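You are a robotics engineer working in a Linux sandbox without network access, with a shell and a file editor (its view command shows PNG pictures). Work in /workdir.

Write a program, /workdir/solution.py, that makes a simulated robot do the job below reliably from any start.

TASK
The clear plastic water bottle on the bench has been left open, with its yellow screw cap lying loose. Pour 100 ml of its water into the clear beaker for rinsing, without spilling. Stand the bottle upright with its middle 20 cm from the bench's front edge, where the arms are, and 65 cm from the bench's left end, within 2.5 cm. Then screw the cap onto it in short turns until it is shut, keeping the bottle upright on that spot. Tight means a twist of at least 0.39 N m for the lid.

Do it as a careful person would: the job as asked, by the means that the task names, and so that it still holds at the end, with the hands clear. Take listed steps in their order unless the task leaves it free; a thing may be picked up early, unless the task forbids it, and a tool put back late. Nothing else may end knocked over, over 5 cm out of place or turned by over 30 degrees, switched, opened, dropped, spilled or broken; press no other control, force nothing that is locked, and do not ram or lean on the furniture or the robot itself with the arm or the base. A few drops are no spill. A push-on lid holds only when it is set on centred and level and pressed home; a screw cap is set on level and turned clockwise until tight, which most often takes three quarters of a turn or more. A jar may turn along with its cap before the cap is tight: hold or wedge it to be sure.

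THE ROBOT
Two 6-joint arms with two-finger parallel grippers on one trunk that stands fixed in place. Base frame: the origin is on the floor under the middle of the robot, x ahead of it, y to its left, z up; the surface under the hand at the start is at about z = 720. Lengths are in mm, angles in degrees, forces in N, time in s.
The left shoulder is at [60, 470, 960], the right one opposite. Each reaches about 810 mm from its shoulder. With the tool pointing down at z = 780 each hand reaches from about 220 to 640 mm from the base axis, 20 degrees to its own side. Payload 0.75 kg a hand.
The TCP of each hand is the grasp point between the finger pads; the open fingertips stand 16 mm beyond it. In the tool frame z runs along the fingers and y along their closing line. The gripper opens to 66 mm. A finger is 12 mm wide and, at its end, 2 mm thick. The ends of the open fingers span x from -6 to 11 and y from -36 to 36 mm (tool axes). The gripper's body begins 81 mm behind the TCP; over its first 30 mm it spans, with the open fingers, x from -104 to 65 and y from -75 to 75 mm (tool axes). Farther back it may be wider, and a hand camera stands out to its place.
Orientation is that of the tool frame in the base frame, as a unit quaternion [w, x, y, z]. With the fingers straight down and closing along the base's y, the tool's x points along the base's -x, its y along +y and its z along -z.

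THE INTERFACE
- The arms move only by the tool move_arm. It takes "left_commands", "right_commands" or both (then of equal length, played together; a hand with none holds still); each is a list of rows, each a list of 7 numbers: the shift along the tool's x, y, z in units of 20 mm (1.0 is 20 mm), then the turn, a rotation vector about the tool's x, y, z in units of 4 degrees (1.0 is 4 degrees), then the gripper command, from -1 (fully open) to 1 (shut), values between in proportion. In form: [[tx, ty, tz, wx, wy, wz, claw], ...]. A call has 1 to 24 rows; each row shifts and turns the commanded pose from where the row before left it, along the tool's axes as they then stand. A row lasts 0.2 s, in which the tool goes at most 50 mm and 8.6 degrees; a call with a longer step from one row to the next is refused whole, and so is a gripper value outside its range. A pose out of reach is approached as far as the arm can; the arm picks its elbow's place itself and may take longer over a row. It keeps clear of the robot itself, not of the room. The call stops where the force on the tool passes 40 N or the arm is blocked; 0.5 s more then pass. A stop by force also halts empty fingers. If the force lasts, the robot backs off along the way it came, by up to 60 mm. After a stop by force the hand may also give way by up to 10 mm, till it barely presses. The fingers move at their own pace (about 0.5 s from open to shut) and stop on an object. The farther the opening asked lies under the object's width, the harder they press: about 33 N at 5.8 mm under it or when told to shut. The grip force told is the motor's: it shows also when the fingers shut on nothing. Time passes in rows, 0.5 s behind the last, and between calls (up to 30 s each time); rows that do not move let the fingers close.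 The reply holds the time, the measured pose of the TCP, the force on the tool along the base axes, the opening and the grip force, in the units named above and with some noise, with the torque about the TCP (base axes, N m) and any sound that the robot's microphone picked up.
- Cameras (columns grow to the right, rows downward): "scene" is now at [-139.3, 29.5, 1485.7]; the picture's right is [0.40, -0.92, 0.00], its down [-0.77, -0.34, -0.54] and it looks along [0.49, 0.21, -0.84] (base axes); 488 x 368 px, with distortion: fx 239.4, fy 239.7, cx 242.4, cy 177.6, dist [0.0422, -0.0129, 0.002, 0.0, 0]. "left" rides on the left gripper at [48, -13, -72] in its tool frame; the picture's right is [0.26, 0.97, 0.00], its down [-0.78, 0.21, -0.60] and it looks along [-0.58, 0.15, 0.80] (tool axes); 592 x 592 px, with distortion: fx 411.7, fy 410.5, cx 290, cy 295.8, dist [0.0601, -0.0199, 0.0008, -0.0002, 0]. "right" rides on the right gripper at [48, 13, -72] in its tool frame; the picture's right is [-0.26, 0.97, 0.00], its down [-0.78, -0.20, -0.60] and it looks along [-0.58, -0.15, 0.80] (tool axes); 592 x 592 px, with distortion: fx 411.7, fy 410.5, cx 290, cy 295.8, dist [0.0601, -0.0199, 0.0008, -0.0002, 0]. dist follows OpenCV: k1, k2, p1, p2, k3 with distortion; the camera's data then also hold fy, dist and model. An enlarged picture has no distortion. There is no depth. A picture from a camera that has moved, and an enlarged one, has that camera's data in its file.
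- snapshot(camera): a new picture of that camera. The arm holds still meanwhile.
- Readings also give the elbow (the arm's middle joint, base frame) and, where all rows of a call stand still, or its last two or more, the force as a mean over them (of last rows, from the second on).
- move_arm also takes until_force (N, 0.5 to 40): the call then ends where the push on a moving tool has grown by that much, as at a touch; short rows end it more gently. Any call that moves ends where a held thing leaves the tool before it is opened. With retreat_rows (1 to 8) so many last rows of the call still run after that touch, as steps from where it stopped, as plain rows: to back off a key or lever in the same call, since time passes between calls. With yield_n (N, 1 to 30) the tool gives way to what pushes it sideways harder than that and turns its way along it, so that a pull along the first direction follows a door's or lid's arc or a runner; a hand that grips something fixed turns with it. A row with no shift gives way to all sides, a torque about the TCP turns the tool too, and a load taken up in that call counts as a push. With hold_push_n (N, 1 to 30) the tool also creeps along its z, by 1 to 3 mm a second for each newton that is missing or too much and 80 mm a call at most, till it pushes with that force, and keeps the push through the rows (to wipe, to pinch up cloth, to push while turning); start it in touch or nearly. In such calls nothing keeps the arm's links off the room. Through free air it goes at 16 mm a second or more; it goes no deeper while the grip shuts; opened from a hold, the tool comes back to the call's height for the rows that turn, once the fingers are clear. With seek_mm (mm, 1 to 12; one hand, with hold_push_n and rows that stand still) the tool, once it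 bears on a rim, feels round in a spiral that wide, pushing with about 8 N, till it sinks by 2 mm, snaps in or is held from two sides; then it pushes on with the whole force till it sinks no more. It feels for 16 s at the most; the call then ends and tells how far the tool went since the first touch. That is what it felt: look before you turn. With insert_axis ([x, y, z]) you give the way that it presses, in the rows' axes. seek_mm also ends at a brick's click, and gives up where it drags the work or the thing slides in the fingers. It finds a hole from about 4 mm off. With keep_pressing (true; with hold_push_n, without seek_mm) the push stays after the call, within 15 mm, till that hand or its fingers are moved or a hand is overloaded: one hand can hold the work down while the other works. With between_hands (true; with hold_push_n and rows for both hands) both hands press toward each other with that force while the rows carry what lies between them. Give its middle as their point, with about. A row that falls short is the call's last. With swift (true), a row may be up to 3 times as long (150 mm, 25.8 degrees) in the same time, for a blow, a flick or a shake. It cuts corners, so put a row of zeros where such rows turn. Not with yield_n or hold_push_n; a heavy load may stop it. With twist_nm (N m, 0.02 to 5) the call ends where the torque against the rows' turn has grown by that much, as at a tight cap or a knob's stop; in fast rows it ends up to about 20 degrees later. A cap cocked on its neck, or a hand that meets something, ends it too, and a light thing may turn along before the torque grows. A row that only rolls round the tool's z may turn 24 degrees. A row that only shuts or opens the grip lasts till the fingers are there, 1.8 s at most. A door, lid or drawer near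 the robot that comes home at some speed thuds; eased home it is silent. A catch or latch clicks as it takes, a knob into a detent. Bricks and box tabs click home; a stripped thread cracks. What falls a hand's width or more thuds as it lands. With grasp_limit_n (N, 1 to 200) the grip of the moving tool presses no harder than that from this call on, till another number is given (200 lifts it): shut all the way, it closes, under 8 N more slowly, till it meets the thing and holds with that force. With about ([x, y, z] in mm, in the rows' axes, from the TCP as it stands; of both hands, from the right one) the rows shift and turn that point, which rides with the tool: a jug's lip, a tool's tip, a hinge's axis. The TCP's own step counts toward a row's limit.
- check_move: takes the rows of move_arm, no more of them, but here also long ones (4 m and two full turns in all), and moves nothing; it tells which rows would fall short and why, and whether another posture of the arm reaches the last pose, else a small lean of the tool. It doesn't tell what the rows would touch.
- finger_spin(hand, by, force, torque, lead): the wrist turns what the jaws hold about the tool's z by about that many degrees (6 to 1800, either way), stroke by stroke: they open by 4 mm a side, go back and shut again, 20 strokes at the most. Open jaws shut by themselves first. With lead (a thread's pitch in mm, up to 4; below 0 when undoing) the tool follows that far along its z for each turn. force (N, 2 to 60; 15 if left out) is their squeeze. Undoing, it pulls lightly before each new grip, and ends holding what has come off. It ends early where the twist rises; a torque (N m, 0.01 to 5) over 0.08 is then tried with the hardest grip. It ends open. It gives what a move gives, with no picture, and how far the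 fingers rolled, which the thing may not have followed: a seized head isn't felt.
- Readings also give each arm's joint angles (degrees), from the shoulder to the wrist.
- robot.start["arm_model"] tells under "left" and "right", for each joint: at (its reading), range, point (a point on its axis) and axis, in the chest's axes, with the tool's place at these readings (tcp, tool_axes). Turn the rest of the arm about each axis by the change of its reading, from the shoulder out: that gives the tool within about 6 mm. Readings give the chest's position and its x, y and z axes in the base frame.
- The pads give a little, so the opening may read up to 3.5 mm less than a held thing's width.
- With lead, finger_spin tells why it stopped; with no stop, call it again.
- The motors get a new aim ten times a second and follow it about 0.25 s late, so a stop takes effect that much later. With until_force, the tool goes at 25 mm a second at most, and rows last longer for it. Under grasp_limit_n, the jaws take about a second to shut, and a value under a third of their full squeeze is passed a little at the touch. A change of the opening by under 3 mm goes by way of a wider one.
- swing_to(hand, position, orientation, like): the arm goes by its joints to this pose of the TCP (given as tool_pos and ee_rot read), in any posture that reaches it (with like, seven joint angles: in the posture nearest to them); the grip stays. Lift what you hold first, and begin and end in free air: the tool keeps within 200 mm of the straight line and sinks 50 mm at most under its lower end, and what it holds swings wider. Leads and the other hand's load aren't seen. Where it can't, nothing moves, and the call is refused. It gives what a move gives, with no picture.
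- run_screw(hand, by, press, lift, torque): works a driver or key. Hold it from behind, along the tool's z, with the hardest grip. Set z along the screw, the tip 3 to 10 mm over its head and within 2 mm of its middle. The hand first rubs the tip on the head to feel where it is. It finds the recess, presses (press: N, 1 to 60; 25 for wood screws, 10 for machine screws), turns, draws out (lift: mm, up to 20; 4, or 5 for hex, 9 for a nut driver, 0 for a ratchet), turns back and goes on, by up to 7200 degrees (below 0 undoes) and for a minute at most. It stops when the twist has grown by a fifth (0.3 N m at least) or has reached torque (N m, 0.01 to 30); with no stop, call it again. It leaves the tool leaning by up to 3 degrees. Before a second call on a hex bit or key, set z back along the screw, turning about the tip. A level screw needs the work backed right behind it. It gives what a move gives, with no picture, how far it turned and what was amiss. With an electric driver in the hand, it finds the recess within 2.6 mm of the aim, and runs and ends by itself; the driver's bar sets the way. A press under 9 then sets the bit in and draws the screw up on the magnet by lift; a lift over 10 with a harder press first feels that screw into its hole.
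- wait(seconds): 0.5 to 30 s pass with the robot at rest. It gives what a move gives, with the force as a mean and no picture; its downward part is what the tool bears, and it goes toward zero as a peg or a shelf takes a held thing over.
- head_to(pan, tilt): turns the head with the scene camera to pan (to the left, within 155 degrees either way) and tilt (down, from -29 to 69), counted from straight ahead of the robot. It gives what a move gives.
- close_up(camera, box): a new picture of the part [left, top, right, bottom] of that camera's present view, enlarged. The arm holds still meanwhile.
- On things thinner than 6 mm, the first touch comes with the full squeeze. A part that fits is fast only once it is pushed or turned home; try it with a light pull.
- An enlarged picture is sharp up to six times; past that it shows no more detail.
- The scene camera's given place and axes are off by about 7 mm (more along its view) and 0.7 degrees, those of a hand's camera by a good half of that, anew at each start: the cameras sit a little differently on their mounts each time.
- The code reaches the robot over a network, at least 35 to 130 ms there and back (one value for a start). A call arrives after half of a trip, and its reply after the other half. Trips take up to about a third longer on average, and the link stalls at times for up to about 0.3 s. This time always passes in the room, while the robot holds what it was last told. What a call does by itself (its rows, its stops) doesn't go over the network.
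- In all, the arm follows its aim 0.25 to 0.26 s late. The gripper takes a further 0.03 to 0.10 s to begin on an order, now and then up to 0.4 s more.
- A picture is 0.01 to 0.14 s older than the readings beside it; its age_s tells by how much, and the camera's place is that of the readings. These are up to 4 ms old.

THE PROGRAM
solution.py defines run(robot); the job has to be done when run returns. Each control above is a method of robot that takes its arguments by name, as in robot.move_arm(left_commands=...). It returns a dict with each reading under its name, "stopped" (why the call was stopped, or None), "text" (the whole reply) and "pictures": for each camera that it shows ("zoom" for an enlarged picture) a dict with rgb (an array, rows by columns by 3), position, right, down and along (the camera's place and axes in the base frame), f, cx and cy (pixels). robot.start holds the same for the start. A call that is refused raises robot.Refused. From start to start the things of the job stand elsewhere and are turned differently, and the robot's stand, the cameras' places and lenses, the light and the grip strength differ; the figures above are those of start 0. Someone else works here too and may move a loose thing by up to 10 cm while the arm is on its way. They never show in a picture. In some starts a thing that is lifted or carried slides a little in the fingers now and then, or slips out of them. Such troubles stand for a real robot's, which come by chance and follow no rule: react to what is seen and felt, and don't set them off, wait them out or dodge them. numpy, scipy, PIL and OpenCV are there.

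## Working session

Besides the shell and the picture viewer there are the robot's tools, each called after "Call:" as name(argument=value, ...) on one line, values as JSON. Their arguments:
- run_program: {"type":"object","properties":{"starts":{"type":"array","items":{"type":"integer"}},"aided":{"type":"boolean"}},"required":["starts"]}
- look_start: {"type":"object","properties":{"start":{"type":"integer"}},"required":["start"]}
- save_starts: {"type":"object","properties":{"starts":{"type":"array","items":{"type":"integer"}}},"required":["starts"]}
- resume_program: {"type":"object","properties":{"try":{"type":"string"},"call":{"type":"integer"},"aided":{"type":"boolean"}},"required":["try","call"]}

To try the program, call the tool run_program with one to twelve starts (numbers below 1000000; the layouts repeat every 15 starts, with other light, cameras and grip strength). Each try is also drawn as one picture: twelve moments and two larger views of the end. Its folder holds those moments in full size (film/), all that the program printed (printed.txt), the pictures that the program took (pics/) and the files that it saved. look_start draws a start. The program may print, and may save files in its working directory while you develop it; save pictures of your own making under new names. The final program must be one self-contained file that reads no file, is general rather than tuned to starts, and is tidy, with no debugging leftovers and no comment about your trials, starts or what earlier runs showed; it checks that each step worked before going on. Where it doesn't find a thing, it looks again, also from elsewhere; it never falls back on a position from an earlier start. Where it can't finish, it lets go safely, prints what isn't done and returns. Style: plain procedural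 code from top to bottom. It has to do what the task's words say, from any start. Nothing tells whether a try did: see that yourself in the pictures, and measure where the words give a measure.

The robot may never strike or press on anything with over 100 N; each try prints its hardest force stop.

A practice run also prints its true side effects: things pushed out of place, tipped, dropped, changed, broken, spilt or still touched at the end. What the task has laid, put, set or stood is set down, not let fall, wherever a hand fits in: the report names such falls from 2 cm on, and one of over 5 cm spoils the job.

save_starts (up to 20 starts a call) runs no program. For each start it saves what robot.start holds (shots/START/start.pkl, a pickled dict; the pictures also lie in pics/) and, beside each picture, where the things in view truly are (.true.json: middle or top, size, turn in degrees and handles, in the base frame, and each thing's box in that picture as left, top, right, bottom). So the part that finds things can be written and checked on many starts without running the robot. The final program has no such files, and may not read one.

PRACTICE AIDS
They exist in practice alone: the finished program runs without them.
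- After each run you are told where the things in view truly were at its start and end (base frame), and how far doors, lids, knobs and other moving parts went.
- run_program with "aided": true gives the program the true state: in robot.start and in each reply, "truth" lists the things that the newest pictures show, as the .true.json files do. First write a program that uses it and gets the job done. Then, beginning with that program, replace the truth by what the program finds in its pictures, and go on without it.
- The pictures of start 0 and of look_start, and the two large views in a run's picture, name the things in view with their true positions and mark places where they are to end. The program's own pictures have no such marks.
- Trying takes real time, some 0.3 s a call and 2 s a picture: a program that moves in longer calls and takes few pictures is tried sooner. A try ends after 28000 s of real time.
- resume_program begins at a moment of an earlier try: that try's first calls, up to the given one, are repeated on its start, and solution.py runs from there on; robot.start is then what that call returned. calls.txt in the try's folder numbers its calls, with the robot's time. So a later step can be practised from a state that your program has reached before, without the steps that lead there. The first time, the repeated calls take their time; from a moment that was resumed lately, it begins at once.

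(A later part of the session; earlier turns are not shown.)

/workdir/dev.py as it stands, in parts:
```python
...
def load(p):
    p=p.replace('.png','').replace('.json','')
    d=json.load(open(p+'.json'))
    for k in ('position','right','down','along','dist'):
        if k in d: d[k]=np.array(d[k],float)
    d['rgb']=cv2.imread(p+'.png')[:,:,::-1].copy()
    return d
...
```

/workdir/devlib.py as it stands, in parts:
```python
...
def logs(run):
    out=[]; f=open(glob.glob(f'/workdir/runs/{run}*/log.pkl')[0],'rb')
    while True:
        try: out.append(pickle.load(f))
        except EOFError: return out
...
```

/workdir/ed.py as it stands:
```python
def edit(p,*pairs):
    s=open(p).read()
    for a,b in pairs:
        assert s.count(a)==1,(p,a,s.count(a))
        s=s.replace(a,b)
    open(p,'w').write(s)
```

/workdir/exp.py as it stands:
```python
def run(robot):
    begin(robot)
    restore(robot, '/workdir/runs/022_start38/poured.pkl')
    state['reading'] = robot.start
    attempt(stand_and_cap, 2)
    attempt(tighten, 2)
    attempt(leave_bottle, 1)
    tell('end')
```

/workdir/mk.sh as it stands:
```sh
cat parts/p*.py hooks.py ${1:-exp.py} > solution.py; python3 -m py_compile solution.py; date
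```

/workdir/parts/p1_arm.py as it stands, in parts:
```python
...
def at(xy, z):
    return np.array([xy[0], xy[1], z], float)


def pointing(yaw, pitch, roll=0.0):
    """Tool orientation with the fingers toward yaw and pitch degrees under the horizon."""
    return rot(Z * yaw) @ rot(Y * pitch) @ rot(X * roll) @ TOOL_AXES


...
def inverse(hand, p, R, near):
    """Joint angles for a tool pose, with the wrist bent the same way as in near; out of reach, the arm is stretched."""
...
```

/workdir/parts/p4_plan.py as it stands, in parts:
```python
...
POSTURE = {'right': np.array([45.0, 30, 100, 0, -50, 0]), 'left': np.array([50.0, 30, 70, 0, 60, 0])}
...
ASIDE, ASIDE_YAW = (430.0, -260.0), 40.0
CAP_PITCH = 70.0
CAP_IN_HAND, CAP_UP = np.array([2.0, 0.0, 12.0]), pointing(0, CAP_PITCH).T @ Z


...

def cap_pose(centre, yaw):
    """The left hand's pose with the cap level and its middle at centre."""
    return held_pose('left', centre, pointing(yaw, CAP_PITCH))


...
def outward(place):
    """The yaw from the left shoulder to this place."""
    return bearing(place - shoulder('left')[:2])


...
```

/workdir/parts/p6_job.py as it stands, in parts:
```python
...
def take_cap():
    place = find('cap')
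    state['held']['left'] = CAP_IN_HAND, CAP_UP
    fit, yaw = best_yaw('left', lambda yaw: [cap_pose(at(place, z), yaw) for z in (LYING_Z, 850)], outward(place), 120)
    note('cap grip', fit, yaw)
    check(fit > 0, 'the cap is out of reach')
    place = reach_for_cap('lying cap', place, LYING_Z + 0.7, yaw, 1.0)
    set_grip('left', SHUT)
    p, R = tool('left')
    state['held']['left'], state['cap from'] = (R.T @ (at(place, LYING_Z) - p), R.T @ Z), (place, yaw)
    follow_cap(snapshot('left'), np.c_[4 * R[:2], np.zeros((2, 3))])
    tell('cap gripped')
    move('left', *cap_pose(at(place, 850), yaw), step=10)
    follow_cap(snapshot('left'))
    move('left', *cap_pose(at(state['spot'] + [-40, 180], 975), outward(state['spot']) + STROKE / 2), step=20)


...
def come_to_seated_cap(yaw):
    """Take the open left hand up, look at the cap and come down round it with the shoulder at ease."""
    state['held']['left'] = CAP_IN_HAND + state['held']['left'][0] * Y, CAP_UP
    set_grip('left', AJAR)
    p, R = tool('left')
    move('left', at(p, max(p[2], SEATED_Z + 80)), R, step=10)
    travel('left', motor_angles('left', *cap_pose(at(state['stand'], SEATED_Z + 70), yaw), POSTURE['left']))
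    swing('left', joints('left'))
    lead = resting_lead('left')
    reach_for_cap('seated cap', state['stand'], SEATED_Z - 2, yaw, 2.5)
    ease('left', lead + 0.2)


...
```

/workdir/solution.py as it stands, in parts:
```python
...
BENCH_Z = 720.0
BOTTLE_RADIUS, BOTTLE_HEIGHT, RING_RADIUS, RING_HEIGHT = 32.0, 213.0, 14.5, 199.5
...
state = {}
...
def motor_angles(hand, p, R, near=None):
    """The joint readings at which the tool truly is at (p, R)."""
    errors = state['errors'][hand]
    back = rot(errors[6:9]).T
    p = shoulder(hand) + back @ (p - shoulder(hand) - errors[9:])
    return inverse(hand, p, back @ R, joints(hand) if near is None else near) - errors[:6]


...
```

```bash
cd /workdir && cat > t49.py <<'E'
from devlib import *
run,t0,t1=sys.argv[1],float(sys.argv[2]),float(sys.argv[3])
L=logs(run)
for l in L:
    r=l['reading']
    if t0<r['t']<t1:
        print('%.1f'%r['t'],'S' if r['stopped'] else ' ',l['control'],r['left_tool_pos'],'F',r['left_force'],'%.0f'%np.linalg.norm(r['left_force']),r['left_joint angles'], len(l['args'].get('left_commands',[])))
E
python3 t49.py 023_start38 498 560; grep -h STOPPED runs/02*/notes.txt runs/019*/notes.txt | grep -v torque
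```

```text
498.2   wait [410.1, 190.4, 980.5] F [3.8, -3.6, -1.1] 5 [40.5, 8.5, 0.0, 96.2, -4.9, 59.7, 11.2] 0
502.4   move_arm [451.9, 13.5, 985.0] F [-5.4, 8.3, 0.5] 10 [52.0, 43.8, 0.0, 38.4, -8.0, 82.3, 21.7] 10
503.2   move_arm [452.1, 11.5, 981.7] F [-18.7, 25.3, -6.9] 32 [52.2, 44.4, 0.0, 37.9, -8.2, 82.3, 22.0] 1
504.4   wait [452.3, 11.2, 981.5] F [-19.0, 23.2, -6.6] 31 [52.2, 44.5, 0.0, 37.8, -8.2, 82.2, 22.0] 0
505.8   move_arm [452.8, 7.6, 978.0] F [-21.0, 26.8, -9.8] 35 [52.2, 49.0, 0.0, 29.8, -7.7, 87.6, 21.4] 1
506.9   move_arm [453.1, 9.3, 973.2] F [-4.5, 4.4, 0.3] 6 [51.9, 49.0, 0.0, 30.6, -7.3, 87.5, 21.3] 1
507.7   move_arm [452.9, 9.8, 965.3] F [9.6, -12.9, 7.2] 18 [51.9, 48.7, 0.0, 32.6, -7.3, 86.1, 21.3] 1
508.6   move_arm [453.5, 10.2, 954.6] F [14.1, -19.7, 6.3] 25 [51.8, 48.5, 0.0, 35.0, -7.2, 84.2, 21.4] 1
509.5   move_arm [453.1, 10.7, 951.1] F [19.9, -24.2, 6.2] 32 [51.8, 48.4, 0.0, 35.9, -7.2, 83.7, 21.4] 1
510.4   move_arm [453.6, 9.7, 950.5] F [14.7, -17.7, 1.2] 23 [51.8, 48.2, 0.0, 36.3, -7.1, 83.0, 21.8] 1
511.3   move_arm [453.4, 9.9, 950.7] F [19.5, -24.7, 2.0] 32 [51.8, 48.2, 0.0, 36.4, -7.1, 83.1, 21.8] 1
512.2   move_arm [453.1, 10.8, 952.8] F [24.6, -31.1, 6.1] 40 [51.8, 47.6, 0.0, 37.2, -7.3, 82.6, 21.7] 1
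513.5   move_arm [453.1, 10.5, 951.0] F [11.9, -16.8, 6.4] 22 [51.8, 47.5, 0.0, 37.6, -7.2, 82.2, 21.7] 1
514.4   move_arm [453.4, 10.2, 950.8] F [8.1, -10.4, 5.0] 14 [51.8, 47.5, 0.0, 37.7, -7.2, 82.0, 21.7] 1
515.3   move_arm [453.6, 10.6, 944.1] F [20.4, -24.3, 9.4] 33 [51.8, 46.9, 0.0, 40.2, -7.5, 79.8, 22.0] 1
516.1   move_arm [452.6, 11.0, 947.3] F [-16.7, 22.0, -7.6] 29 [51.8, 47.0, 0.0, 39.3, -7.3, 81.0, 22.0] 1
517.0   move_arm [453.3, 9.8, 946.6] F [10.1, -11.6, 6.7] 17 [51.9, 46.9, 0.0, 39.7, -7.3, 80.2, 22.0] 1
518.8   move_arm [453.0, 9.8, 945.2] F [12.0, -15.8, 6.5] 21 [51.8, 46.9, 0.0, 40.0, -7.2, 80.0, 22.0] 3
520.5   move_arm [450.7, 12.9, 989.5] F [-9.9, 11.8, -3.6] 16 [51.8, 54.2, 0.0, 17.0, -7.0, 97.5, 20.6] 5
521.5   move_arm [456.4, 9.7, 981.0] F [18.8, -23.3, 5.8] 30 [52.1, 49.0, 0.0, 29.4, -8.6, 87.8, 21.1] 2
522.5   swing_to [455.0, 11.8, 974.5] F [-6.2, 9.1, 1.8] 11 [52.1, 48.6, 0.0, 31.1, -8.6, 87.3, 21.1] 0
524.3   move_arm [455.2, 11.7, 989.5] F [16.6, -20.2, 3.7] 26 [52.1, 48.0, 0.0, 29.7, -8.7, 88.1, 21.1] 6
526.2   move_arm [455.3, 10.8, 971.7] F [-16.7, 21.4, -6.8] 28 [52.1, 49.5, 0.0, 30.0, -8.6, 87.9, 21.1] 6
527.4 S move_arm [453.7, 9.8, 970.9] F [9.1, -13.2, 6.5] 17 [52.3, 48.3, 0.0, 32.5, -8.6, 86.1, 21.5] 1
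528.8   move_arm [453.7, 9.9, 970.5] F [8.2, -10.7, 5.7] 15 [52.3, 48.3, 0.0, 32.5, -8.6, 86.0, 21.5] 3
529.8   move_arm [453.4, 10.0, 984.3] F [-19.7, 25.2, -8.9] 33 [52.3, 49.0, 0.0, 28.6, -8.6, 88.9, 21.2] 2
533.6   move_arm [326.8, 497.7, 1067.9] F [11.9, 0.4, 7.4] 14 [-7.0, -23.4, 0.0, 112.3, 1.4, 81.6, -1.2] 16
535.1   move_arm [325.2, 498.6, 1067.3] F [11.1, 0.8, 5.3] 12 [-7.3, -23.7, 0.0, 112.7, 1.5, 81.6, -1.3] 3
536.0   move_arm [324.6, 498.9, 1064.9] F [8.0, -0.1, 7.7] 11 [-8.2, -23.8, 0.0, 113.1, 2.7, 81.3, -2.2] 1
539.9   move_arm [452.5, 12.2, 1017.0] F [-20.1, 25.6, -12.2] 35 [52.2, 44.0, 0.0, 32.3, -8.7, 86.3, 21.3] 16
540.8   swing_to [452.2, 12.4, 1012.9] F [3.3, -4.9, 6.5] 9 [52.3, 44.3, 0.0, 32.5, -8.7, 86.3, 21.4] 0
542.6   move_arm [451.0, 14.4, 1025.1] F [-3.8, 3.0, -9.5] 11 [52.3, 43.1, 0.0, 32.4, -8.7, 86.7, 21.3] 6
544.5   move_arm [452.1, 12.6, 1008.9] F [-21.6, 26.5, -11.5] 36 [52.3, 44.8, 0.0, 32.1, -8.7, 86.8, 21.3] 6
545.4   move_arm [453.3, 11.0, 1001.4] F [4.0, -5.5, 8.0] 10 [52.3, 44.9, 0.0, 33.6, -8.7, 85.2, 21.5] 1
546.2   move_arm [453.3, 10.9, 1000.8] F [4.4, -4.3, 7.8] 10 [52.3, 44.9, 0.0, 33.7, -8.7, 85.1, 21.5] 1
547.1   move_arm [452.3, 9.8, 999.2] F [-14.6, 20.4, -6.2] 26 [52.4, 45.1, 0.0, 33.6, -8.7, 85.2, 21.6] 1
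547.9   move_arm [452.4, 9.7, 996.3] F [9.9, -12.8, 7.8] 18 [52.4, 44.9, 0.0, 34.5, -8.8, 84.4, 21.9] 1
548.8   move_arm [453.3, 9.9, 995.2] F [11.3, -14.2, 4.6] 19 [52.4, 44.9, 0.0, 34.7, -9.0, 84.2, 22.2] 1
549.7   move_arm [453.0, 9.7, 995.2] F [2.2, -1.3, -4.5] 5 [52.4, 44.9, 0.0, 34.6, -8.9, 84.2, 21.8] 1
550.6   move_arm [452.5, 10.2, 1002.5] F [-2.4, 3.6, -8.3] 9 [52.4, 45.1, 0.0, 32.9, -8.8, 85.7, 21.7] 1
551.8   wait [452.5, 10.2, 1003.2] F [2.8, -2.6, -4.0] 6 [52.4, 45.1, 0.0, 32.9, -8.9, 85.7, 21.7] 0
553.7   move_arm [451.5, 10.7, 947.5] F [12.1, -16.3, 5.9] 21 [52.4, 43.8, 0.0, 45.6, -8.9, 75.5, 22.8] 4
554.7   move_arm [452.4, 11.2, 947.6] F [9.1, -10.9, -0.8] 14 [52.3, 43.9, 0.0, 45.6, -9.0, 75.5, 22.8] 1
555.6   move_arm [452.9, 11.2, 959.2] F [0.0, -1.9, -8.0] 8 [52.3, 42.8, 0.0, 45.5, -9.0, 75.5, 22.8] 1
556.6   move_arm [452.9, 10.9, 965.0] F [12.8, -17.4, 0.4] 22 [52.3, 42.3, 0.0, 45.5, -9.1, 75.4, 23.3] 1
557.7   wait [452.9, 11.0, 965.7] F [8.3, -10.2, -2.6] 13 [52.3, 42.2, 0.0, 45.5, -9.1, 75.4, 23.3] 0
559.1   move_arm [453.6, 9.9, 965.1] F [20.4, -24.9, 6.3] 33 [52.3, 42.1, 0.0, 45.8, -9.1, 74.7, 23.1] 1
 669.5 STOPPED move_arm stopped in row 1 (left hand): the force on the tool passed its limit at 40 N (the readings are from after the stop); the commanded pose is now the measured one
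 466.9 STOPPED move_arm stopped in row 3 (left hand): it sank and bears again, or is held from two sides; the commanded pose is now the measured one
 527.4 STOPPED move_arm stopped in row 1 (left hand): the force on the tool passed its limit at 40 N (the readings are from after the stop); the commanded pose is now the measured one
 553.8 STOPPED move_arm stopped in row 3 (left hand): the held thing left the tool; the commanded pose is now the measured one
 738.3 STOPPED move_arm stopped in row 6 (left hand): the held thing left the tool; the commanded pose is now the measured one
```

```bash
cd /workdir && cat devlib.py | head -50; ls shots | tr '\n' ' '; cat > t50.py <<'E'
from devlib import *
import json,glob
for s in range(15):
    f=glob.glob('shots/%d/**/*scene*.true.json'%s,recursive=True)
    if not f: continue
    T=json.load(open(f[0]))
    T=T if isinstance(T,list) else T.get('things',T)
    d={o['name']:o for o in T}
    top=[o for o in T if o['name']=='bench top'][0]
    c=top.get('centre') or top.get('top')
    goal=np.array([c[0]-160,c[1]+330.])
    out=[]
    for pitch in (70,65,60):
        for z in (933,1003):
            qs=[]
            for dy in (18,-18):
                R=pointing(outward(goal)+dy,pitch)
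                p=at(goal,z)-R@CAP_IN_HAND
                qs.append(inverse('left',p,R,POSTURE['left'])[2])
            out.append('%.0f'%min(qs))
    print(s,goal,out,[ (n[:6],np.array(d[n]['centre'][:2])) for n in ('deionised water bottle','lab beaker','lid') if n in d])
E
python3 t50.py
```

```text
import pickle,time,sys,glob,os,json
exec(''.join(open(f).read() for f in sorted(glob.glob('/workdir/parts/p*.py'))))
np.set_printoptions(precision=2,suppress=True,linewidth=190)
BENCH={0:(0,0),1:(100,50),2:(50,-50),3:(100,50),4:(50,0),5:(0,0),6:(50,50),7:(0,0),8:(100,0),9:(0,0),10:(100,0),11:(100,0),12:(50,0),13:(100,0),14:(0,0)}
def truth(n):
    d={}
    for c in ['scene','left','right']:
        for o in json.load(open(f'/workdir/shots/{n%15}/pics/000_{c}.true.json'))['things']: d[o['name']]=np.array(o.get('centre',o.get('top')))
    return d['deionised water bottle'],d['lab beaker'],d['lid']
def show(ims,cols,path='/tmp/a.png'):
    ims=[np.dstack([i]*3) if i.ndim==2 else i for i in ims]; ims=[np.clip(i,0,255).astype(np.uint8) for i in ims]
    H=max(i.shape[0] for i in ims); W=max(i.shape[1] for i in ims)
    ims=[cv2.copyMakeBorder(i,0,H-i.shape[0],0,W-i.shape[1],0) for i in ims]
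    while len(ims)%cols: ims.append(ims[0]*0)
    cv2.imwrite(path,np.vstack([np.hstack(ims[r:r+cols]) for r in range(0,len(ims),cols)])[:,:,::-1])
def rect(view,c,z,half,step):
    g=np.arange(-half,half+step/2,step); P=np.stack(np.broadcast_arrays(c[0]-g[:,None],c[1]-g[None],z),-1)
    return cv2.remap(view['rgb'],project(view,P).astype(np.float32),None,cv2.INTER_CUBIC)
def load_state(path):
    d=pickle.load(open(path,'rb')); state.update(d['state']); return d
def pic(path,camera):
    j=json.load(open(path[:-4]+'.json')); j['rgb']=cv2.imread(path)[:,:,::-1]; return view_of(camera,j)
def lv(path):
    v=pickle.load(open(path,'rb')); v['rgb']=cv2.imdecode(v['rgb'],1); return v
def lvs(run,cam=''):
    return {int(os.path.basename(f)[:3]):lv(f) for f in sorted(glob.glob(f'/workdir/runs/{run}*/views/*{cam}.pkl'))}
def logs(run):
    out=[]; f=open(glob.glob(f'/workdir/runs/{run}*/log.pkl')[0],'rb')
    while True:
        try: out.append(pickle.load(f))
        except EOFError: return out
def note(*a): print(*a)
def tell(*a): pass
def keep(*a,**k): pass
def jac(hand,q):
    p,R=forward(hand,q); J=np.zeros((6,6))
    for i in range(6):
        p1,R1=forward(hand,q+1e-3*np.eye(6)[i]); J[:3,i]=(p1-p)/1000/np.radians(1e-3); J[3:,i]=rotvec(R1@R.T)/1e-3
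    return J
def scatter(sets,title='',W=260,H=260,line=False):
    im=np.full((H,W,3),255,np.uint8); A=np.vstack(sets); lo,hi=A.min(0),A.max(0); f=lambda p:(int(10+(p[0]-lo[0])/(hi[0]-lo[0]+1e-9)*(W-20)),int(H-10-(p[1]-lo[1])/(hi[1]-lo[1]+1e-9)*(H-40)))
    cv2.line(im,f((lo[0],0)),f((hi[0],0)),(200,200,200)); cv2.line(im,f((0,lo[1])),f((0,hi[1])),(200,200,200))
    for S,c in zip(sets,[(220,0,0),(0,150,0),(0,0,220),(200,120,0),(150,0,150),(0,150,150)]*9):
        for i,p in enumerate(S):
            cv2.circle(im,f(p),1,c,-1)
            if line and i: cv2.line(im,f(S[i-1]),f(p),c)
    cv2.putText(im,'%s x%.1f..%.1f y%.1f..%.1f'%(title,lo[0],hi[0],lo[1],hi[1]),(2,12),0,0.4,(0,0,0)); return im
0 1 10 11 12 13 14 2 3 4 5 6 7 8 9 0 [350.  10.] ['77', '67', '83', '74', '89', '80'] [('deioni', array([360., -56.])), ('lab be', array([441.,  45.])), ('lid', array([290., 100.]))]
1 [450.  60.] ['70', '58', '76', '66', '82', '73'] [('deioni', array([541., -96.])), ('lab be', array([474., 165.])), ('lid', array([390., 150.]))]
2 [400. -40.] ['49', '30', '58', '45', '66', '55'] [('deioni', array([ 374., -198.])), ('lab be', array([514.,  34.])), ('lid', array([340.,  50.]))]
3 [450.  60.] ['70', '58', '76', '66', '82', '73'] [('deioni', array([376., -47.])), ('lab be', array([562.,  54.])), ('lid', array([390., 150.]))]
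4 [400.  10.] ['68', '56', '74', '64', '80', '71'] [('deioni', array([559., -48.])), ('lab be', array([371., 182.])), ('lid', array([340., 100.]))]
5 [350.  10.] ['77', '67', '83', '74', '89', '80'] [('deioni', array([299.,  16.])), ('lab be', array([496., -21.])), ('lid', array([290., 100.]))]
6 [400.  60.] ['81', '71', '87', '77', '92', '83'] [('deioni', array([469., -29.])), ('lab be', array([496.,  74.])), ('lid', array([340., 150.]))]
7 [350.  10.] ['77', '67', '83', '74', '89', '80'] [('deioni', array([400., -70.])), ('lab be', array([439.,  72.])), ('lid', array([290., 100.]))]
8 [450.  10.] ['54', '39', '63', '50', '70', '59'] [('deioni', array([612., -98.])), ('lab be', array([477., 108.])), ('lid', array([390., 100.]))]
9 [350.  10.] ['77', '67', '83', '74', '89', '80'] [('deioni', array([ 495., -102.])), ('lab be', array([472.,  99.])), ('lid', array([290., 100.]))]
10 [450.  10.] ['54', '39', '63', '50', '70', '59'] [('deioni', array([418.,  -8.])), ('lab be', array([569.,   1.])), ('lid', array([390., 100.]))]
11 [450.  10.] ['54', '39', '63', '50', '70', '59'] [('deioni', array([360., -58.])), ('lab be', array([586., -31.])), ('lid', array([390., 100.]))]
12 [400.  10.] ['68', '56', '74', '64', '80', '71'] [('deioni', array([ 421., -207.])), ('lab be', array([534., -35.])), ('lid', array([340., 100.]))]
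13 [450.  10.] ['54', '39', '63', '50', '70', '59'] [('deioni', array([516., -88.])), ('lab be', array([504., 109.])), ('lid', array([390., 100.]))]
14 [350.  10.] ['77', '67', '83', '74', '89', '80'] [('deioni', array([ 374., -192.])), ('lab be', array([429., 109.])), ('lid', array([290., 100.]))]
```

```bash
cd /workdir && python3 - <<'E'
from ed import edit
edit('parts/p4_plan.py',
("""CAP_PITCH = 70.0
CAP_IN_HAND, CAP_UP = np.array([2.0, 0.0, 12.0]), pointing(0, CAP_PITCH).T @ Z
""","""CAP_PITCH, CAP_IN_HAND = 70, np.array([2.0, 0.0, 12.0])
"""),
('''def cap_pose(centre, yaw):''','''def cap_grip():
    """How the cap is to sit in the left hand: its middle and its axis. For a far spot the hand leans, to keep the elbow bent."""
    for pitch in range(CAP_PITCH, 57, -2):
        R = pointing(outward(state['spot']), pitch)
        if motor_angles('left', at(state['spot'], BENCH_Z + BOTTLE_HEIGHT) - R @ CAP_IN_HAND, R, POSTURE['left'])[2] > 58:
            break
    return CAP_IN_HAND + (CAP_PITCH - pitch) / 8 * Z, R.T @ Z


def cap_pose(centre, yaw):'''))
edit('parts/p6_job.py',
("    state['held']['left'] = CAP_IN_HAND, CAP_UP\n","    state['held']['left'] = cap_grip()\n"),
("    state['held']['left'] = CAP_IN_HAND + state['held']['left'][0] * Y, CAP_UP\n",
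 "    centre, up = cap_grip()\n    state['held']['left'] = centre + state['held']['left'][0] * Y, up\n"))
E
grep -n "CAP_UP" parts/*.py; : > exp.py; ./mk.sh; python3 -c "import ast;ast.parse(open('solution.py').read())"
```

```text
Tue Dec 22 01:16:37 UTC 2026
```

Call:
run_program(starts=[32,47,53,55,56,58,49,35], aided=true)

```text
start 32: the program ran to its end; ended at 617 s after 475 calls; force stops 0; side effects: none; picture: runs/024_start32/film.png
truly, at the start (base frame, mm): deionised water bottle middle [374.0, -198.0, 826.0], turned 65.0 degrees; lab beaker middle [514.0, 34.0, 767.0], turned -152.0 degrees; bench top top [560.0, -370.0, 720.0], turned -90.0 degrees; lid middle [340.0, 50.0, 726.0], turned -90.0 degrees; creased connector part middle [559.0, -240.0, 736.0], turned -105.0 degrees; lot card middle [540.0, -350.0, 721.0], turned -95.0 degrees; connector part middle [554.0, -435.0, 736.0], turned -98.0 degrees; sponge middle [520.0, 180.0, 735.0]
truly, at the end (base frame, mm): deionised water bottle middle [402.0, -42.0, 826.0], turned 56.0 degrees; lab beaker middle [514.0, 34.0, 767.0], turned -152.0 degrees; bench top top [560.0, -370.0, 720.0], turned -90.0 degrees; lid middle [402.0, -42.0, 930.0], turned 56.0 degrees; creased connector part middle [559.0, -240.0, 736.0], turned -105.0 degrees; lot card middle [540.0, -350.0, 721.0], turned -95.0 degrees; tester switch middle [607.0, -50.0, 746.0], turned to -12.0 degrees (shut -12.0, open 12.0); ioniser fan middle [620.0, 498.0, 835.0], turned to -0.0 degrees (shut 0.0, open 360.0); test button middle [650.0, -32.0, 776.0], slid to -0.0 (shut 0.0, open 3.0); part tray middle [700.0, -350.0, 724.0], turned -90.0 degrees; connector part middle [723.0, -280.0,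 739.0], turned -87.0 degrees; connector part middle [723.0, -327.0, 739.0], turned -93.0 degrees; bench ioniser middle [620.0, 497.0, 812.0], turned -90.0 degrees; connector part middle [723.0, -374.0, 739.0], turned -82.0 degrees; connector part middle [723.0, -421.0, 739.0], turned -96.0 degrees; parts scale tare button middle [764.0, -175.0, 739.0], slid to -0.0 (shut 0.0, open 2.0)
truly, parts that move: ioniser fan turns from 0 (shut) to 360 (open) degrees: -0 at the start, -0 to -0 on the way, -0 at the end; ioniser switch turns from -12 (shut) to 12 (open) degrees: -12 at the start, -12 to -12 on the way, -12 at the end; flux remover spray trigger turns from 0 (shut) to 20 (open) degrees: -0 at the start, -0 to -0 on the way, -0 at the end; tester socket contacts slides from 0 (shut) to 2 (open) mm: -0 at the start, -0 to -0 on the way, -0 at the end; test button slides from 0 (shut) to 3 (open) mm: -0 at the start, -0 to -0 on the way, -0 at the end; tester switch turns from -12 (shut) to 12 (open) degrees: -12 at the start, -12 to -12 on the way, -12 at the end; board two forty-three socket contacts slides from 0 (shut) to 2 (open) mm: -0 at the start, -0 to -0 on the way, -0 at the end; parts scale tare button slides from 0 (shut) to 2 (open) mm: -0 at the start, -0 to -0 on the way, -0 at the end
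Poured 100 ml; the bottle stands shut on its spot.

start 47: the program ran to its end; ended at 720 s after 545 calls; force stops 0; side effects: none; picture: runs/024_start47/film.png
truly, at the start (base frame, mm): deionised water bottle middle [374.0, -198.0, 826.0], turned 65.0 degrees; lab beaker middle [514.0, 34.0, 767.0], turned -152.0 degrees; bench top top [560.0, -370.0, 720.0], turned -90.0 degrees; lid middle [340.0, 50.0, 726.0], turned -90.0 degrees; lot card middle [540.0, -350.0, 721.0], turned -95.0 degrees; creased connector part middle [559.0, -240.0, 736.0], turned -105.0 degrees; connector part middle [554.0, -435.0, 736.0], turned -98.0 degrees; connector part middle [569.0, -506.0, 736.0], turned -70.0 degrees; sponge middle [520.0, 180.0, 735.0]; tester switch middle [607.0, -50.0, 746.0], turned to -12.0 degrees (shut -12.0, open 12.0)
truly, at the end (base frame, mm): deionised water bottle middle [402.0, -46.0, 826.0], turned 59.0 degrees; lab beaker middle [514.0, 34.0, 767.0], turned -152.0 degrees; bench top top [560.0, -370.0, 720.0], turned -90.0 degrees; lid middle [402.0, -46.0, 930.0], turned 58.0 degrees; creased connector part middle [559.0, -240.0, 736.0], turned -105.0 degrees; lot card middle [540.0, -350.0, 721.0], turned -95.0 degrees; connector part middle [554.0, -435.0, 736.0], turned -98.0 degrees; ioniser fan middle [620.0, 498.0, 835.0], turned to -0.0 degrees (shut 0.0, open 360.0); tester switch middle [607.0, -50.0, 746.0], turned to -12.0 degrees (shut -12.0, open 12.0); test button middle [650.0, -32.0, 776.0], slid to -0.0 (shut 0.0, open 3.0); connector part middle [569.0, -506.0, 736.0], turned -70.0 degrees; part tray middle [700.0, -350.0, 724.0], turned -90.0 degrees; connector part middle [723.0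, -280.0, 739.0], turned -87.0 degrees; bench ioniser middle [620.0, 497.0, 812.0], turned -90.0 degrees; connector part middle [723.0, -327.0, 739.0], turned -93.0 degrees; connector part middle [723.0, -374.0, 739.0], turned -82.0 degrees
truly, parts that move: tester switch turns from -12 (shut) to 12 (open) degrees: -12 at the start, -12 to -12 on the way, -12 at the end; ioniser fan turns from 0 (shut) to 360 (open) degrees: -0 at the start, -0 to -0 on the way, -0 at the end; ioniser switch turns from -12 (shut) to 12 (open) degrees: -12 at the start, -12 to -12 on the way, -12 at the end; flux remover spray trigger turns from 0 (shut) to 20 (open) degrees: -0 at the start, -0 to -0 on the way, -0 at the end; tester socket contacts slides from 0 (shut) to 2 (open) mm: -0 at the start, -0 to -0 on the way, -0 at the end; test button slides from 0 (shut) to 3 (open) mm: -0 at the start, -0 to -0 on the way, -0 at the end; board two forty-three socket contacts slides from 0 (shut) to 2 (open) mm: -0 at the start, -0 to -0 on the way, -0 at the end; parts scale tare button slides from 0 (shut) to 2 (open) mm: -0 at the start, -0 to -0 on the way, -0 at the end
Poured 102 ml; the bottle stands shut on its spot.

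start 53: the program ran to its end; ended at 648 s after 484 calls; force stops 0; side effects: none; picture: runs/024_start53/film.png
truly, at the start (base frame, mm): deionised water bottle middle [612.0, -98.0, 826.0], turned 11.0 degrees; lab beaker middle [477.0, 108.0, 767.0], turned 6.0 degrees; bench top top [610.0, -320.0, 720.0], turned -90.0 degrees; lid middle [390.0, 100.0, 726.0], turned -90.0 degrees; creased connector part middle [609.0, -190.0, 736.0], turned -105.0 degrees; lot card middle [590.0, -300.0, 721.0], turned -95.0 degrees; sponge middle [570.0, 230.0, 735.0]; connector part middle [604.0, -385.0, 736.0], turned -98.0 degrees; tester switch middle [657.0, 0.0, 746.0], turned to -12.0 degrees (shut -12.0, open 12.0)
truly, at the end (base frame, mm): deionised water bottle middle [450.0, 10.0, 826.0], turned 19.0 degrees; lab beaker middle [477.0, 108.0, 767.0], turned 6.0 degrees; bench top top [610.0, -320.0, 720.0], turned -90.0 degrees; lid middle [450.0, 10.0, 930.0], turned -28.0 degrees; lot card middle [590.0, -300.0, 721.0], turned -95.0 degrees; creased connector part middle [609.0, -190.0, 736.0], turned -105.0 degrees; ioniser fan middle [670.0, 549.0, 835.0], turned to -0.0 degrees (shut 0.0, open 360.0); part tray middle [750.0, -300.0, 724.0], turned -90.0 degrees; tester switch middle [657.0, 0.0, 746.0], turned to -12.0 degrees (shut -12.0, open 12.0); connector part middle [773.0, -276.0, 739.0], turned -93.0 degrees; connector part middle [773.0, -230.0, 739.0], turned -87.0 degrees
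truly, parts that move: tester switch turns from -12 (shut) to 12 (open) degrees: -12 at the start, -12 to -12 on the way, -12 at the end; ioniser fan turns from 0 (shut) to 360 (open) degrees: -0 at the start, -0 to -0 on the way, -0 at the end; ioniser switch turns from -12 (shut) to 12 (open) degrees: -12 at the start, -12 to -12 on the way, -12 at the end; tester socket contacts slides from 0 (shut) to 2 (open) mm: -0 at the start, -0 to -0 on the way, -0 at the end; flux remover spray trigger turns from 0 (shut) to 20 (open) degrees: -0 at the start, -0 to -0 on the way, -0 at the end; test button slides from 0 (shut) to 3 (open) mm: -0 at the start, -0 to -0 on the way, -0 at the end; parts scale tare button slides from 0 (shut) to 2 (open) mm: -0 at the start, -0 to -0 on the way, -0 at the end
Poured 99 ml; the bottle stands shut on its spot.

start 55: the program ran to its end; ended at 572 s after 429 calls; force stops 0; side effects: none; picture: runs/024_start55/film.png
truly, at the start (base frame, mm): deionised water bottle middle [418.0, -8.0, 826.0], turned -118.0 degrees; lab beaker middle [569.0, 1.0, 767.0], turned -146.0 degrees; bench top top [610.0, -320.0, 720.0], turned -90.0 degrees; lid middle [390.0, 100.0, 726.0], turned -90.0 degrees
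truly, at the end (base frame, mm): deionised water bottle middle [450.0, 8.0, 826.0], turned -133.0 degrees; lab beaker middle [569.0, 1.0, 767.0], turned -146.0 degrees; bench top top [610.0, -320.0, 720.0], turned -90.0 degrees; lid middle [450.0, 8.0, 930.0], turned 59.0 degrees; lot card middle [590.0, -300.0, 721.0], turned -95.0 degrees; ioniser fan middle [670.0, 549.0, 835.0], turned to -0.0 degrees (shut 0.0, open 360.0); part tray middle [750.0, -300.0, 724.0], turned -90.0 degrees; connector part middle [773.0, -276.0, 739.0], turned -93.0 degrees; connector part middle [773.0, -230.0, 739.0], turned -87.0 degrees; connector part middle [773.0, -324.0, 739.0], turned -82.0 degrees
truly, parts that move: ioniser fan turns from 0 (shut) to 360 (open) degrees: -0 at the start, -0 to -0 on the way, -0 at the end; ioniser switch turns from -12 (shut) to 12 (open) degrees: -12 at the start, -12 to -12 on the way, -12 at the end; tester socket contacts slides from 0 (shut) to 2 (open) mm: -0 at the start, -0 to -0 on the way, -0 at the end; flux remover spray trigger turns from 0 (shut) to 20 (open) degrees: -0 at the start, -0 to -0 on the way, -0 at the end; test button slides from 0 (shut) to 3 (open) mm: -0 at the start, -0 to -0 on the way, -0 at the end; tester switch turns from -12 (shut) to 12 (open) degrees: -12 at the start, -12 to -12 on the way, -12 at the end; parts scale tare button slides from 0 (shut) to 2 (open) mm: -0 at the start, -0 to -0 on the way, -0 at the end
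Poured 101 ml; the bottle stands shut on its spot.

start 56: the program ran to its end; ended at 735 s after 550 calls; force stops 0; side effects: none; picture: runs/024_start56/film.png
truly, at the start (base frame, mm): deionised water bottle middle [360.0, -58.0, 826.0], turned 10.0 degrees; lab beaker middle [586.0, -31.0, 767.0], turned 166.0 degrees; bench top top [610.0, -320.0, 720.0], turned -90.0 degrees; lid middle [390.0, 100.0, 726.0], turned -90.0 degrees
truly, at the end (base frame, mm): deionised water bottle middle [458.0, 9.0, 826.0], turned -20.0 degrees; lab beaker middle [586.0, -31.0, 767.0], turned 166.0 degrees; bench top top [610.0, -320.0, 720.0], turned -90.0 degrees; lid middle [458.0, 9.0, 930.0], turned 58.0 degrees; lot card middle [590.0, -300.0, 721.0], turned -95.0 degrees; creased connector part middle [609.0, -190.0, 736.0], turned -105.0 degrees; connector part middle [604.0, -385.0, 736.0], turned -98.0 degrees; connector part middle [619.0, -455.0, 736.0], turned -70.0 degrees; ioniser fan middle [670.0, 549.0, 835.0], turned to -0.0 degrees (shut 0.0, open 360.0); part tray middle [750.0, -300.0, 724.0], turned -90.0 degrees; bench ioniser middle [670.0, 547.0, 812.0], turned -90.0 degrees; connector part middle [773.0, -276.0, 739.0], turned -93.0 degrees; tester switch middle [657.0, 0.0, 746.0], turned to -12.0 degrees (shut -12.0, open 12.0); connector part middle [773.0, -230.0, 739.0], turned -87.0 degrees
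truly, parts that move: ioniser fan turns from 0 (shut) to 360 (open) degrees: -0 at the start, -0 to -0 on the way, -0 at the end; ioniser switch turns from -12 (shut) to 12 (open) degrees: -12 at the start, -12 to -12 on the way, -12 at the end; tester socket contacts slides from 0 (shut) to 2 (open) mm: -0 at the start, -0 to -0 on the way, -0 at the end; flux remover spray trigger turns from 0 (shut) to 20 (open) degrees: -0 at the start, -0 to -0 on the way, -0 at the end; test button slides from 0 (shut) to 3 (open) mm: -0 at the start, -0 to -0 on the way, -0 at the end; tester switch turns from -12 (shut) to 12 (open) degrees: -12 at the start, -12 to -12 on the way, -12 at the end; parts scale tare button slides from 0 (shut) to 2 (open) mm: -0 at the start, -0 to -0 on the way, -0 at the end
pour: the bottle slipped out of the hand
tighten: the seated cap is no longer where it was
tighten: the seated cap is no longer where it was
tighten: the seated cap is no longer where it was
tighten: the seated cap is no longer where it was
Not done: screw the cap tight; leave the bottle on its spot

start 58: the program ran to its end; ended at 711 s after 542 calls; force stops 1, the hardest at 40 N; side effects: none; picture: runs/024_start58/film.png
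truly, at the start (base frame, mm): deionised water bottle middle [516.0, -88.0, 826.0], turned -118.0 degrees; lab beaker middle [504.0, 109.0, 767.0], turned 169.0 degrees; bench top top [610.0, -320.0, 720.0], turned -90.0 degrees; lid middle [390.0, 100.0, 726.0], turned -90.0 degrees; sponge middle [570.0, 230.0, 735.0]; creased connector part middle [609.0, -190.0, 736.0], turned -105.0 degrees; lot card middle [590.0, -300.0, 721.0], turned -95.0 degrees
truly, at the end (base frame, mm): deionised water bottle middle [451.0, 15.0, 826.0], turned -112.0 degrees; lab beaker middle [504.0, 109.0, 767.0], turned 169.0 degrees; bench top top [610.0, -320.0, 720.0], turned -90.0 degrees; lid middle [451.0, 15.0, 930.0], turned -23.0 degrees; lot card middle [590.0, -300.0, 721.0], turned -95.0 degrees; connector part middle [604.0, -385.0, 736.0], turned -98.0 degrees; ioniser fan middle [670.0, 549.0, 835.0], turned to -0.0 degrees (shut 0.0, open 360.0); part tray middle [750.0, -300.0, 724.0], turned -90.0 degrees; tester switch middle [657.0, 0.0, 746.0], turned to -12.0 degrees (shut -12.0, open 12.0); connector part middle [773.0, -276.0, 739.0], turned -93.0 degrees; connector part middle [773.0, -230.0, 739.0], turned -87.0 degrees
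truly, parts that move: ioniser fan turns from 0 (shut) to 360 (open) degrees: -0 at the start, -0 to -0 on the way, -0 at the end; ioniser switch turns from -12 (shut) to 12 (open) degrees: -12 at the start, -12 to -12 on the way, -12 at the end; tester socket contacts slides from 0 (shut) to 2 (open) mm: -0 at the start, -0 to -0 on the way, -0 at the end; test button slides from 0 (shut) to 3 (open) mm: -0 at the start, -0 to -0 on the way, -0 at the end; tester switch turns from -12 (shut) to 12 (open) degrees: -12 at the start, -12 to -12 on the way, -12 at the end; parts scale tare button slides from 0 (shut) to 2 (open) mm: -0 at the start, -0 to -0 on the way, -0 at the end
stand_and_cap: the cap did not go onto the neck
Poured 99 ml; the bottle stands shut on its spot.

start 49: the program ran to its end; ended at 1030 s after 763 calls; force stops 0; side effects: none; picture: runs/024_start49/film.png
truly, at the start (base frame, mm): deionised water bottle middle [559.0, -48.0, 826.0], turned 95.0 degrees; lab beaker middle [372.0, 182.0, 767.0], turned 106.0 degrees; bench top top [560.0, -320.0, 720.0], turned -90.0 degrees; lid middle [340.0, 100.0, 726.0], turned -90.0 degrees; sponge middle [520.0, 230.0, 735.0]; tester socket contacts middle [648.0, 100.0, 773.0], slid to -0.0 (shut 0.0, open 2.0); creased connector part middle [559.0, -190.0, 736.0], turned -105.0 degrees; test button middle [650.0, 18.0, 776.0], slid to -0.0 (shut 0.0, open 3.0); lot card middle [540.0, -300.0, 721.0], turned -95.0 degrees
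truly, at the end (base frame, mm): deionised water bottle middle [403.0, 12.0, 826.0], turned 109.0 degrees; lab beaker middle [372.0, 182.0, 767.0], turned 106.0 degrees; bench top top [560.0, -320.0, 720.0], turned -90.0 degrees; lid middle [403.0, 12.0, 930.0], turned -91.0 degrees; lot card middle [540.0, -300.0, 721.0], turned -95.0 degrees; creased connector part middle [559.0, -190.0, 736.0], turned -105.0 degrees; connector part middle [554.0, -385.0, 736.0], turned -98.0 degrees; ioniser fan middle [620.0, 548.0, 835.0], turned to -0.0 degrees (shut 0.0, open 360.0); part tray middle [700.0, -300.0, 724.0], turned -90.0 degrees; connector part middle [723.0, -277.0, 739.0], turned -93.0 degrees; connector part middle [723.0, -230.0, 739.0], turned -87.0 degrees; tester switch middle [607.0, 0.0, 746.0], turned to -12.0 degrees (shut -12.0, open 12.0); connector part middle [723.0, -324.0, 739.0], turned -82.0 degrees; bench ioniser middle [620.0, 547.0, 812.0], turned -90.0 degrees; connector part middle [723.0, -371.0, 739.0], turned -96.0 degrees; test button middle [650.0, 18.0, 776.0], slid to -0.0 (shut 0.0, open 3.0)
truly, parts that move: tester socket contacts slides from 0 (shut) to 2 (open) mm: -0 at the start, -0 to -0 on the way, -0 at the end; test button slides from 0 (shut) to 3 (open) mm: -0 at the start, -0 to -0 on the way, -0 at the end; ioniser fan turns from 0 (shut) to 360 (open) degrees: -0 at the start, -0 to -0 on the way, -0 at the end; ioniser switch turns from -12 (shut) to 12 (open) degrees: -12 at the start, -12 to -12 on the way, -12 at the end; flux remover spray trigger turns from 0 (shut) to 20 (open) degrees: -0 at the start, -0 to -0 on the way, -0 at the end; tester switch turns from -12 (shut) to 12 (open) degrees: -12 at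 the start, -12 to -12 on the way, -12 at the end; parts scale tare button slides from 0 (shut) to 2 (open) mm: -0 at the start, -0 to -0 on the way, -0 at the end; board two forty-three socket contacts slides from 0 (shut) to 2 (open) mm: -0 at the start, -0 to -0 on the way, -0 at the end
stand_and_cap: the cap did not go onto the neck
stand_and_cap: the cap did not go onto the neck
Poured 99 ml; the bottle stands shut on its spot.

start 35: the program ran to its end; ended at 585 s after 413 calls; force stops 0; side effects: none; picture: runs/024_start35/film.png
truly, at the start (base frame, mm): deionised water bottle middle [299.0, 16.0, 826.0], turned 146.0 degrees; lab beaker middle [496.0, -21.0, 767.0], turned 1.0 degrees; bench top top [510.0, -320.0, 720.0], turned -90.0 degrees; sponge middle [470.0, 230.0, 735.0]; lid middle [290.0, 100.0, 726.0], turned -90.0 degrees; creased connector part middle [509.0, -190.0, 736.0], turned -105.0 degrees; lot card middle [490.0, -300.0, 721.0], turned -95.0 degrees; test button middle [600.0, 18.0, 776.0], slid to -0.0 (shut 0.0, open 3.0); continuity tester middle [620.0, 60.0, 748.0], turned -90.0 degrees; connector part middle [504.0, -385.0, 736.0], turned -98.0 degrees; flux remover spray trigger middle [747.0, 404.0, 945.0], turned to -0.0 degrees (shut 0.0, open 20.0); ioniser fan middle [570.0, 549.0, 835.0], turned to -0.0 degrees (shut 0.0, open 360.0)
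truly, at the end (base frame, mm): deionised water bottle middle [351.0, 12.0, 826.0], turned 127.0 degrees; lab beaker middle [496.0, -21.0, 767.0], turned 1.0 degrees; bench top top [510.0, -320.0, 720.0], turned -90.0 degrees; lid middle [351.0, 12.0, 930.0], turned 141.0 degrees; lot card middle [490.0, -300.0, 721.0], turned -95.0 degrees; creased connector part middle [509.0, -190.0, 736.0], turned -105.0 degrees; connector part middle [504.0, -385.0, 736.0], turned -98.0 degrees; ioniser fan middle [570.0, 549.0, 835.0], turned to -0.0 degrees (shut 0.0, open 360.0); connector part middle [519.0, -455.0, 736.0], turned -70.0 degrees; part tray middle [650.0, -300.0, 724.0], turned -90.0 degrees; connector part middle [673.0, -276.0, 739.0], turned -93.0 degrees; connector part middle [673.0, -230.0, 739.0], turned -87.0 degrees; connector part middle [673.0, -324.0, 739.0], turned -82.0 degrees; bench ioniser middle [570.0, 547.0, 812.0], turned -90.0 degrees; connector part middle [673.0, -370.0, 739.0], turned -96.0 degrees; tester switch middle [557.0, 0.0, 746.0], turned to -12.0 degrees (shut -12.0, open 12.0)
truly, parts that move: test button slides from 0 (shut) to 3 (open) mm: -0 at the start, -0 to -0 on the way, -0 at the end; flux remover spray trigger turns from 0 (shut) to 20 (open) degrees: -0 at the start, -0 to -0 on the way, -0 at the end; ioniser fan turns from 0 (shut) to 360 (open) degrees: -0 at the start, -0 to -0 on the way, -0 at the end; ioniser switch turns from -12 (shut) to 12 (open) degrees: -12 at the start, -12 to -12 on the way, -12 at the end; board two forty-three socket contacts slides from 0 (shut) to 2 (open) mm: -0 at the start, -0 to -0 on the way, -0 at the end; tester socket contacts slides from 0 (shut) to 2 (open) mm: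 -0 at the start, -0 to -0 on the way, -0 at the end; tester switch turns from -12 (shut) to 12 (open) degrees: -12 at the start, -12 to -12 on the way, -12 at the end; parts scale tare button slides from 0 (shut) to 2 (open) mm: -0 at the start, -0 to -0 on the way, -0 at the end
Poured 104 ml; the bottle stands shut on its spot.
```

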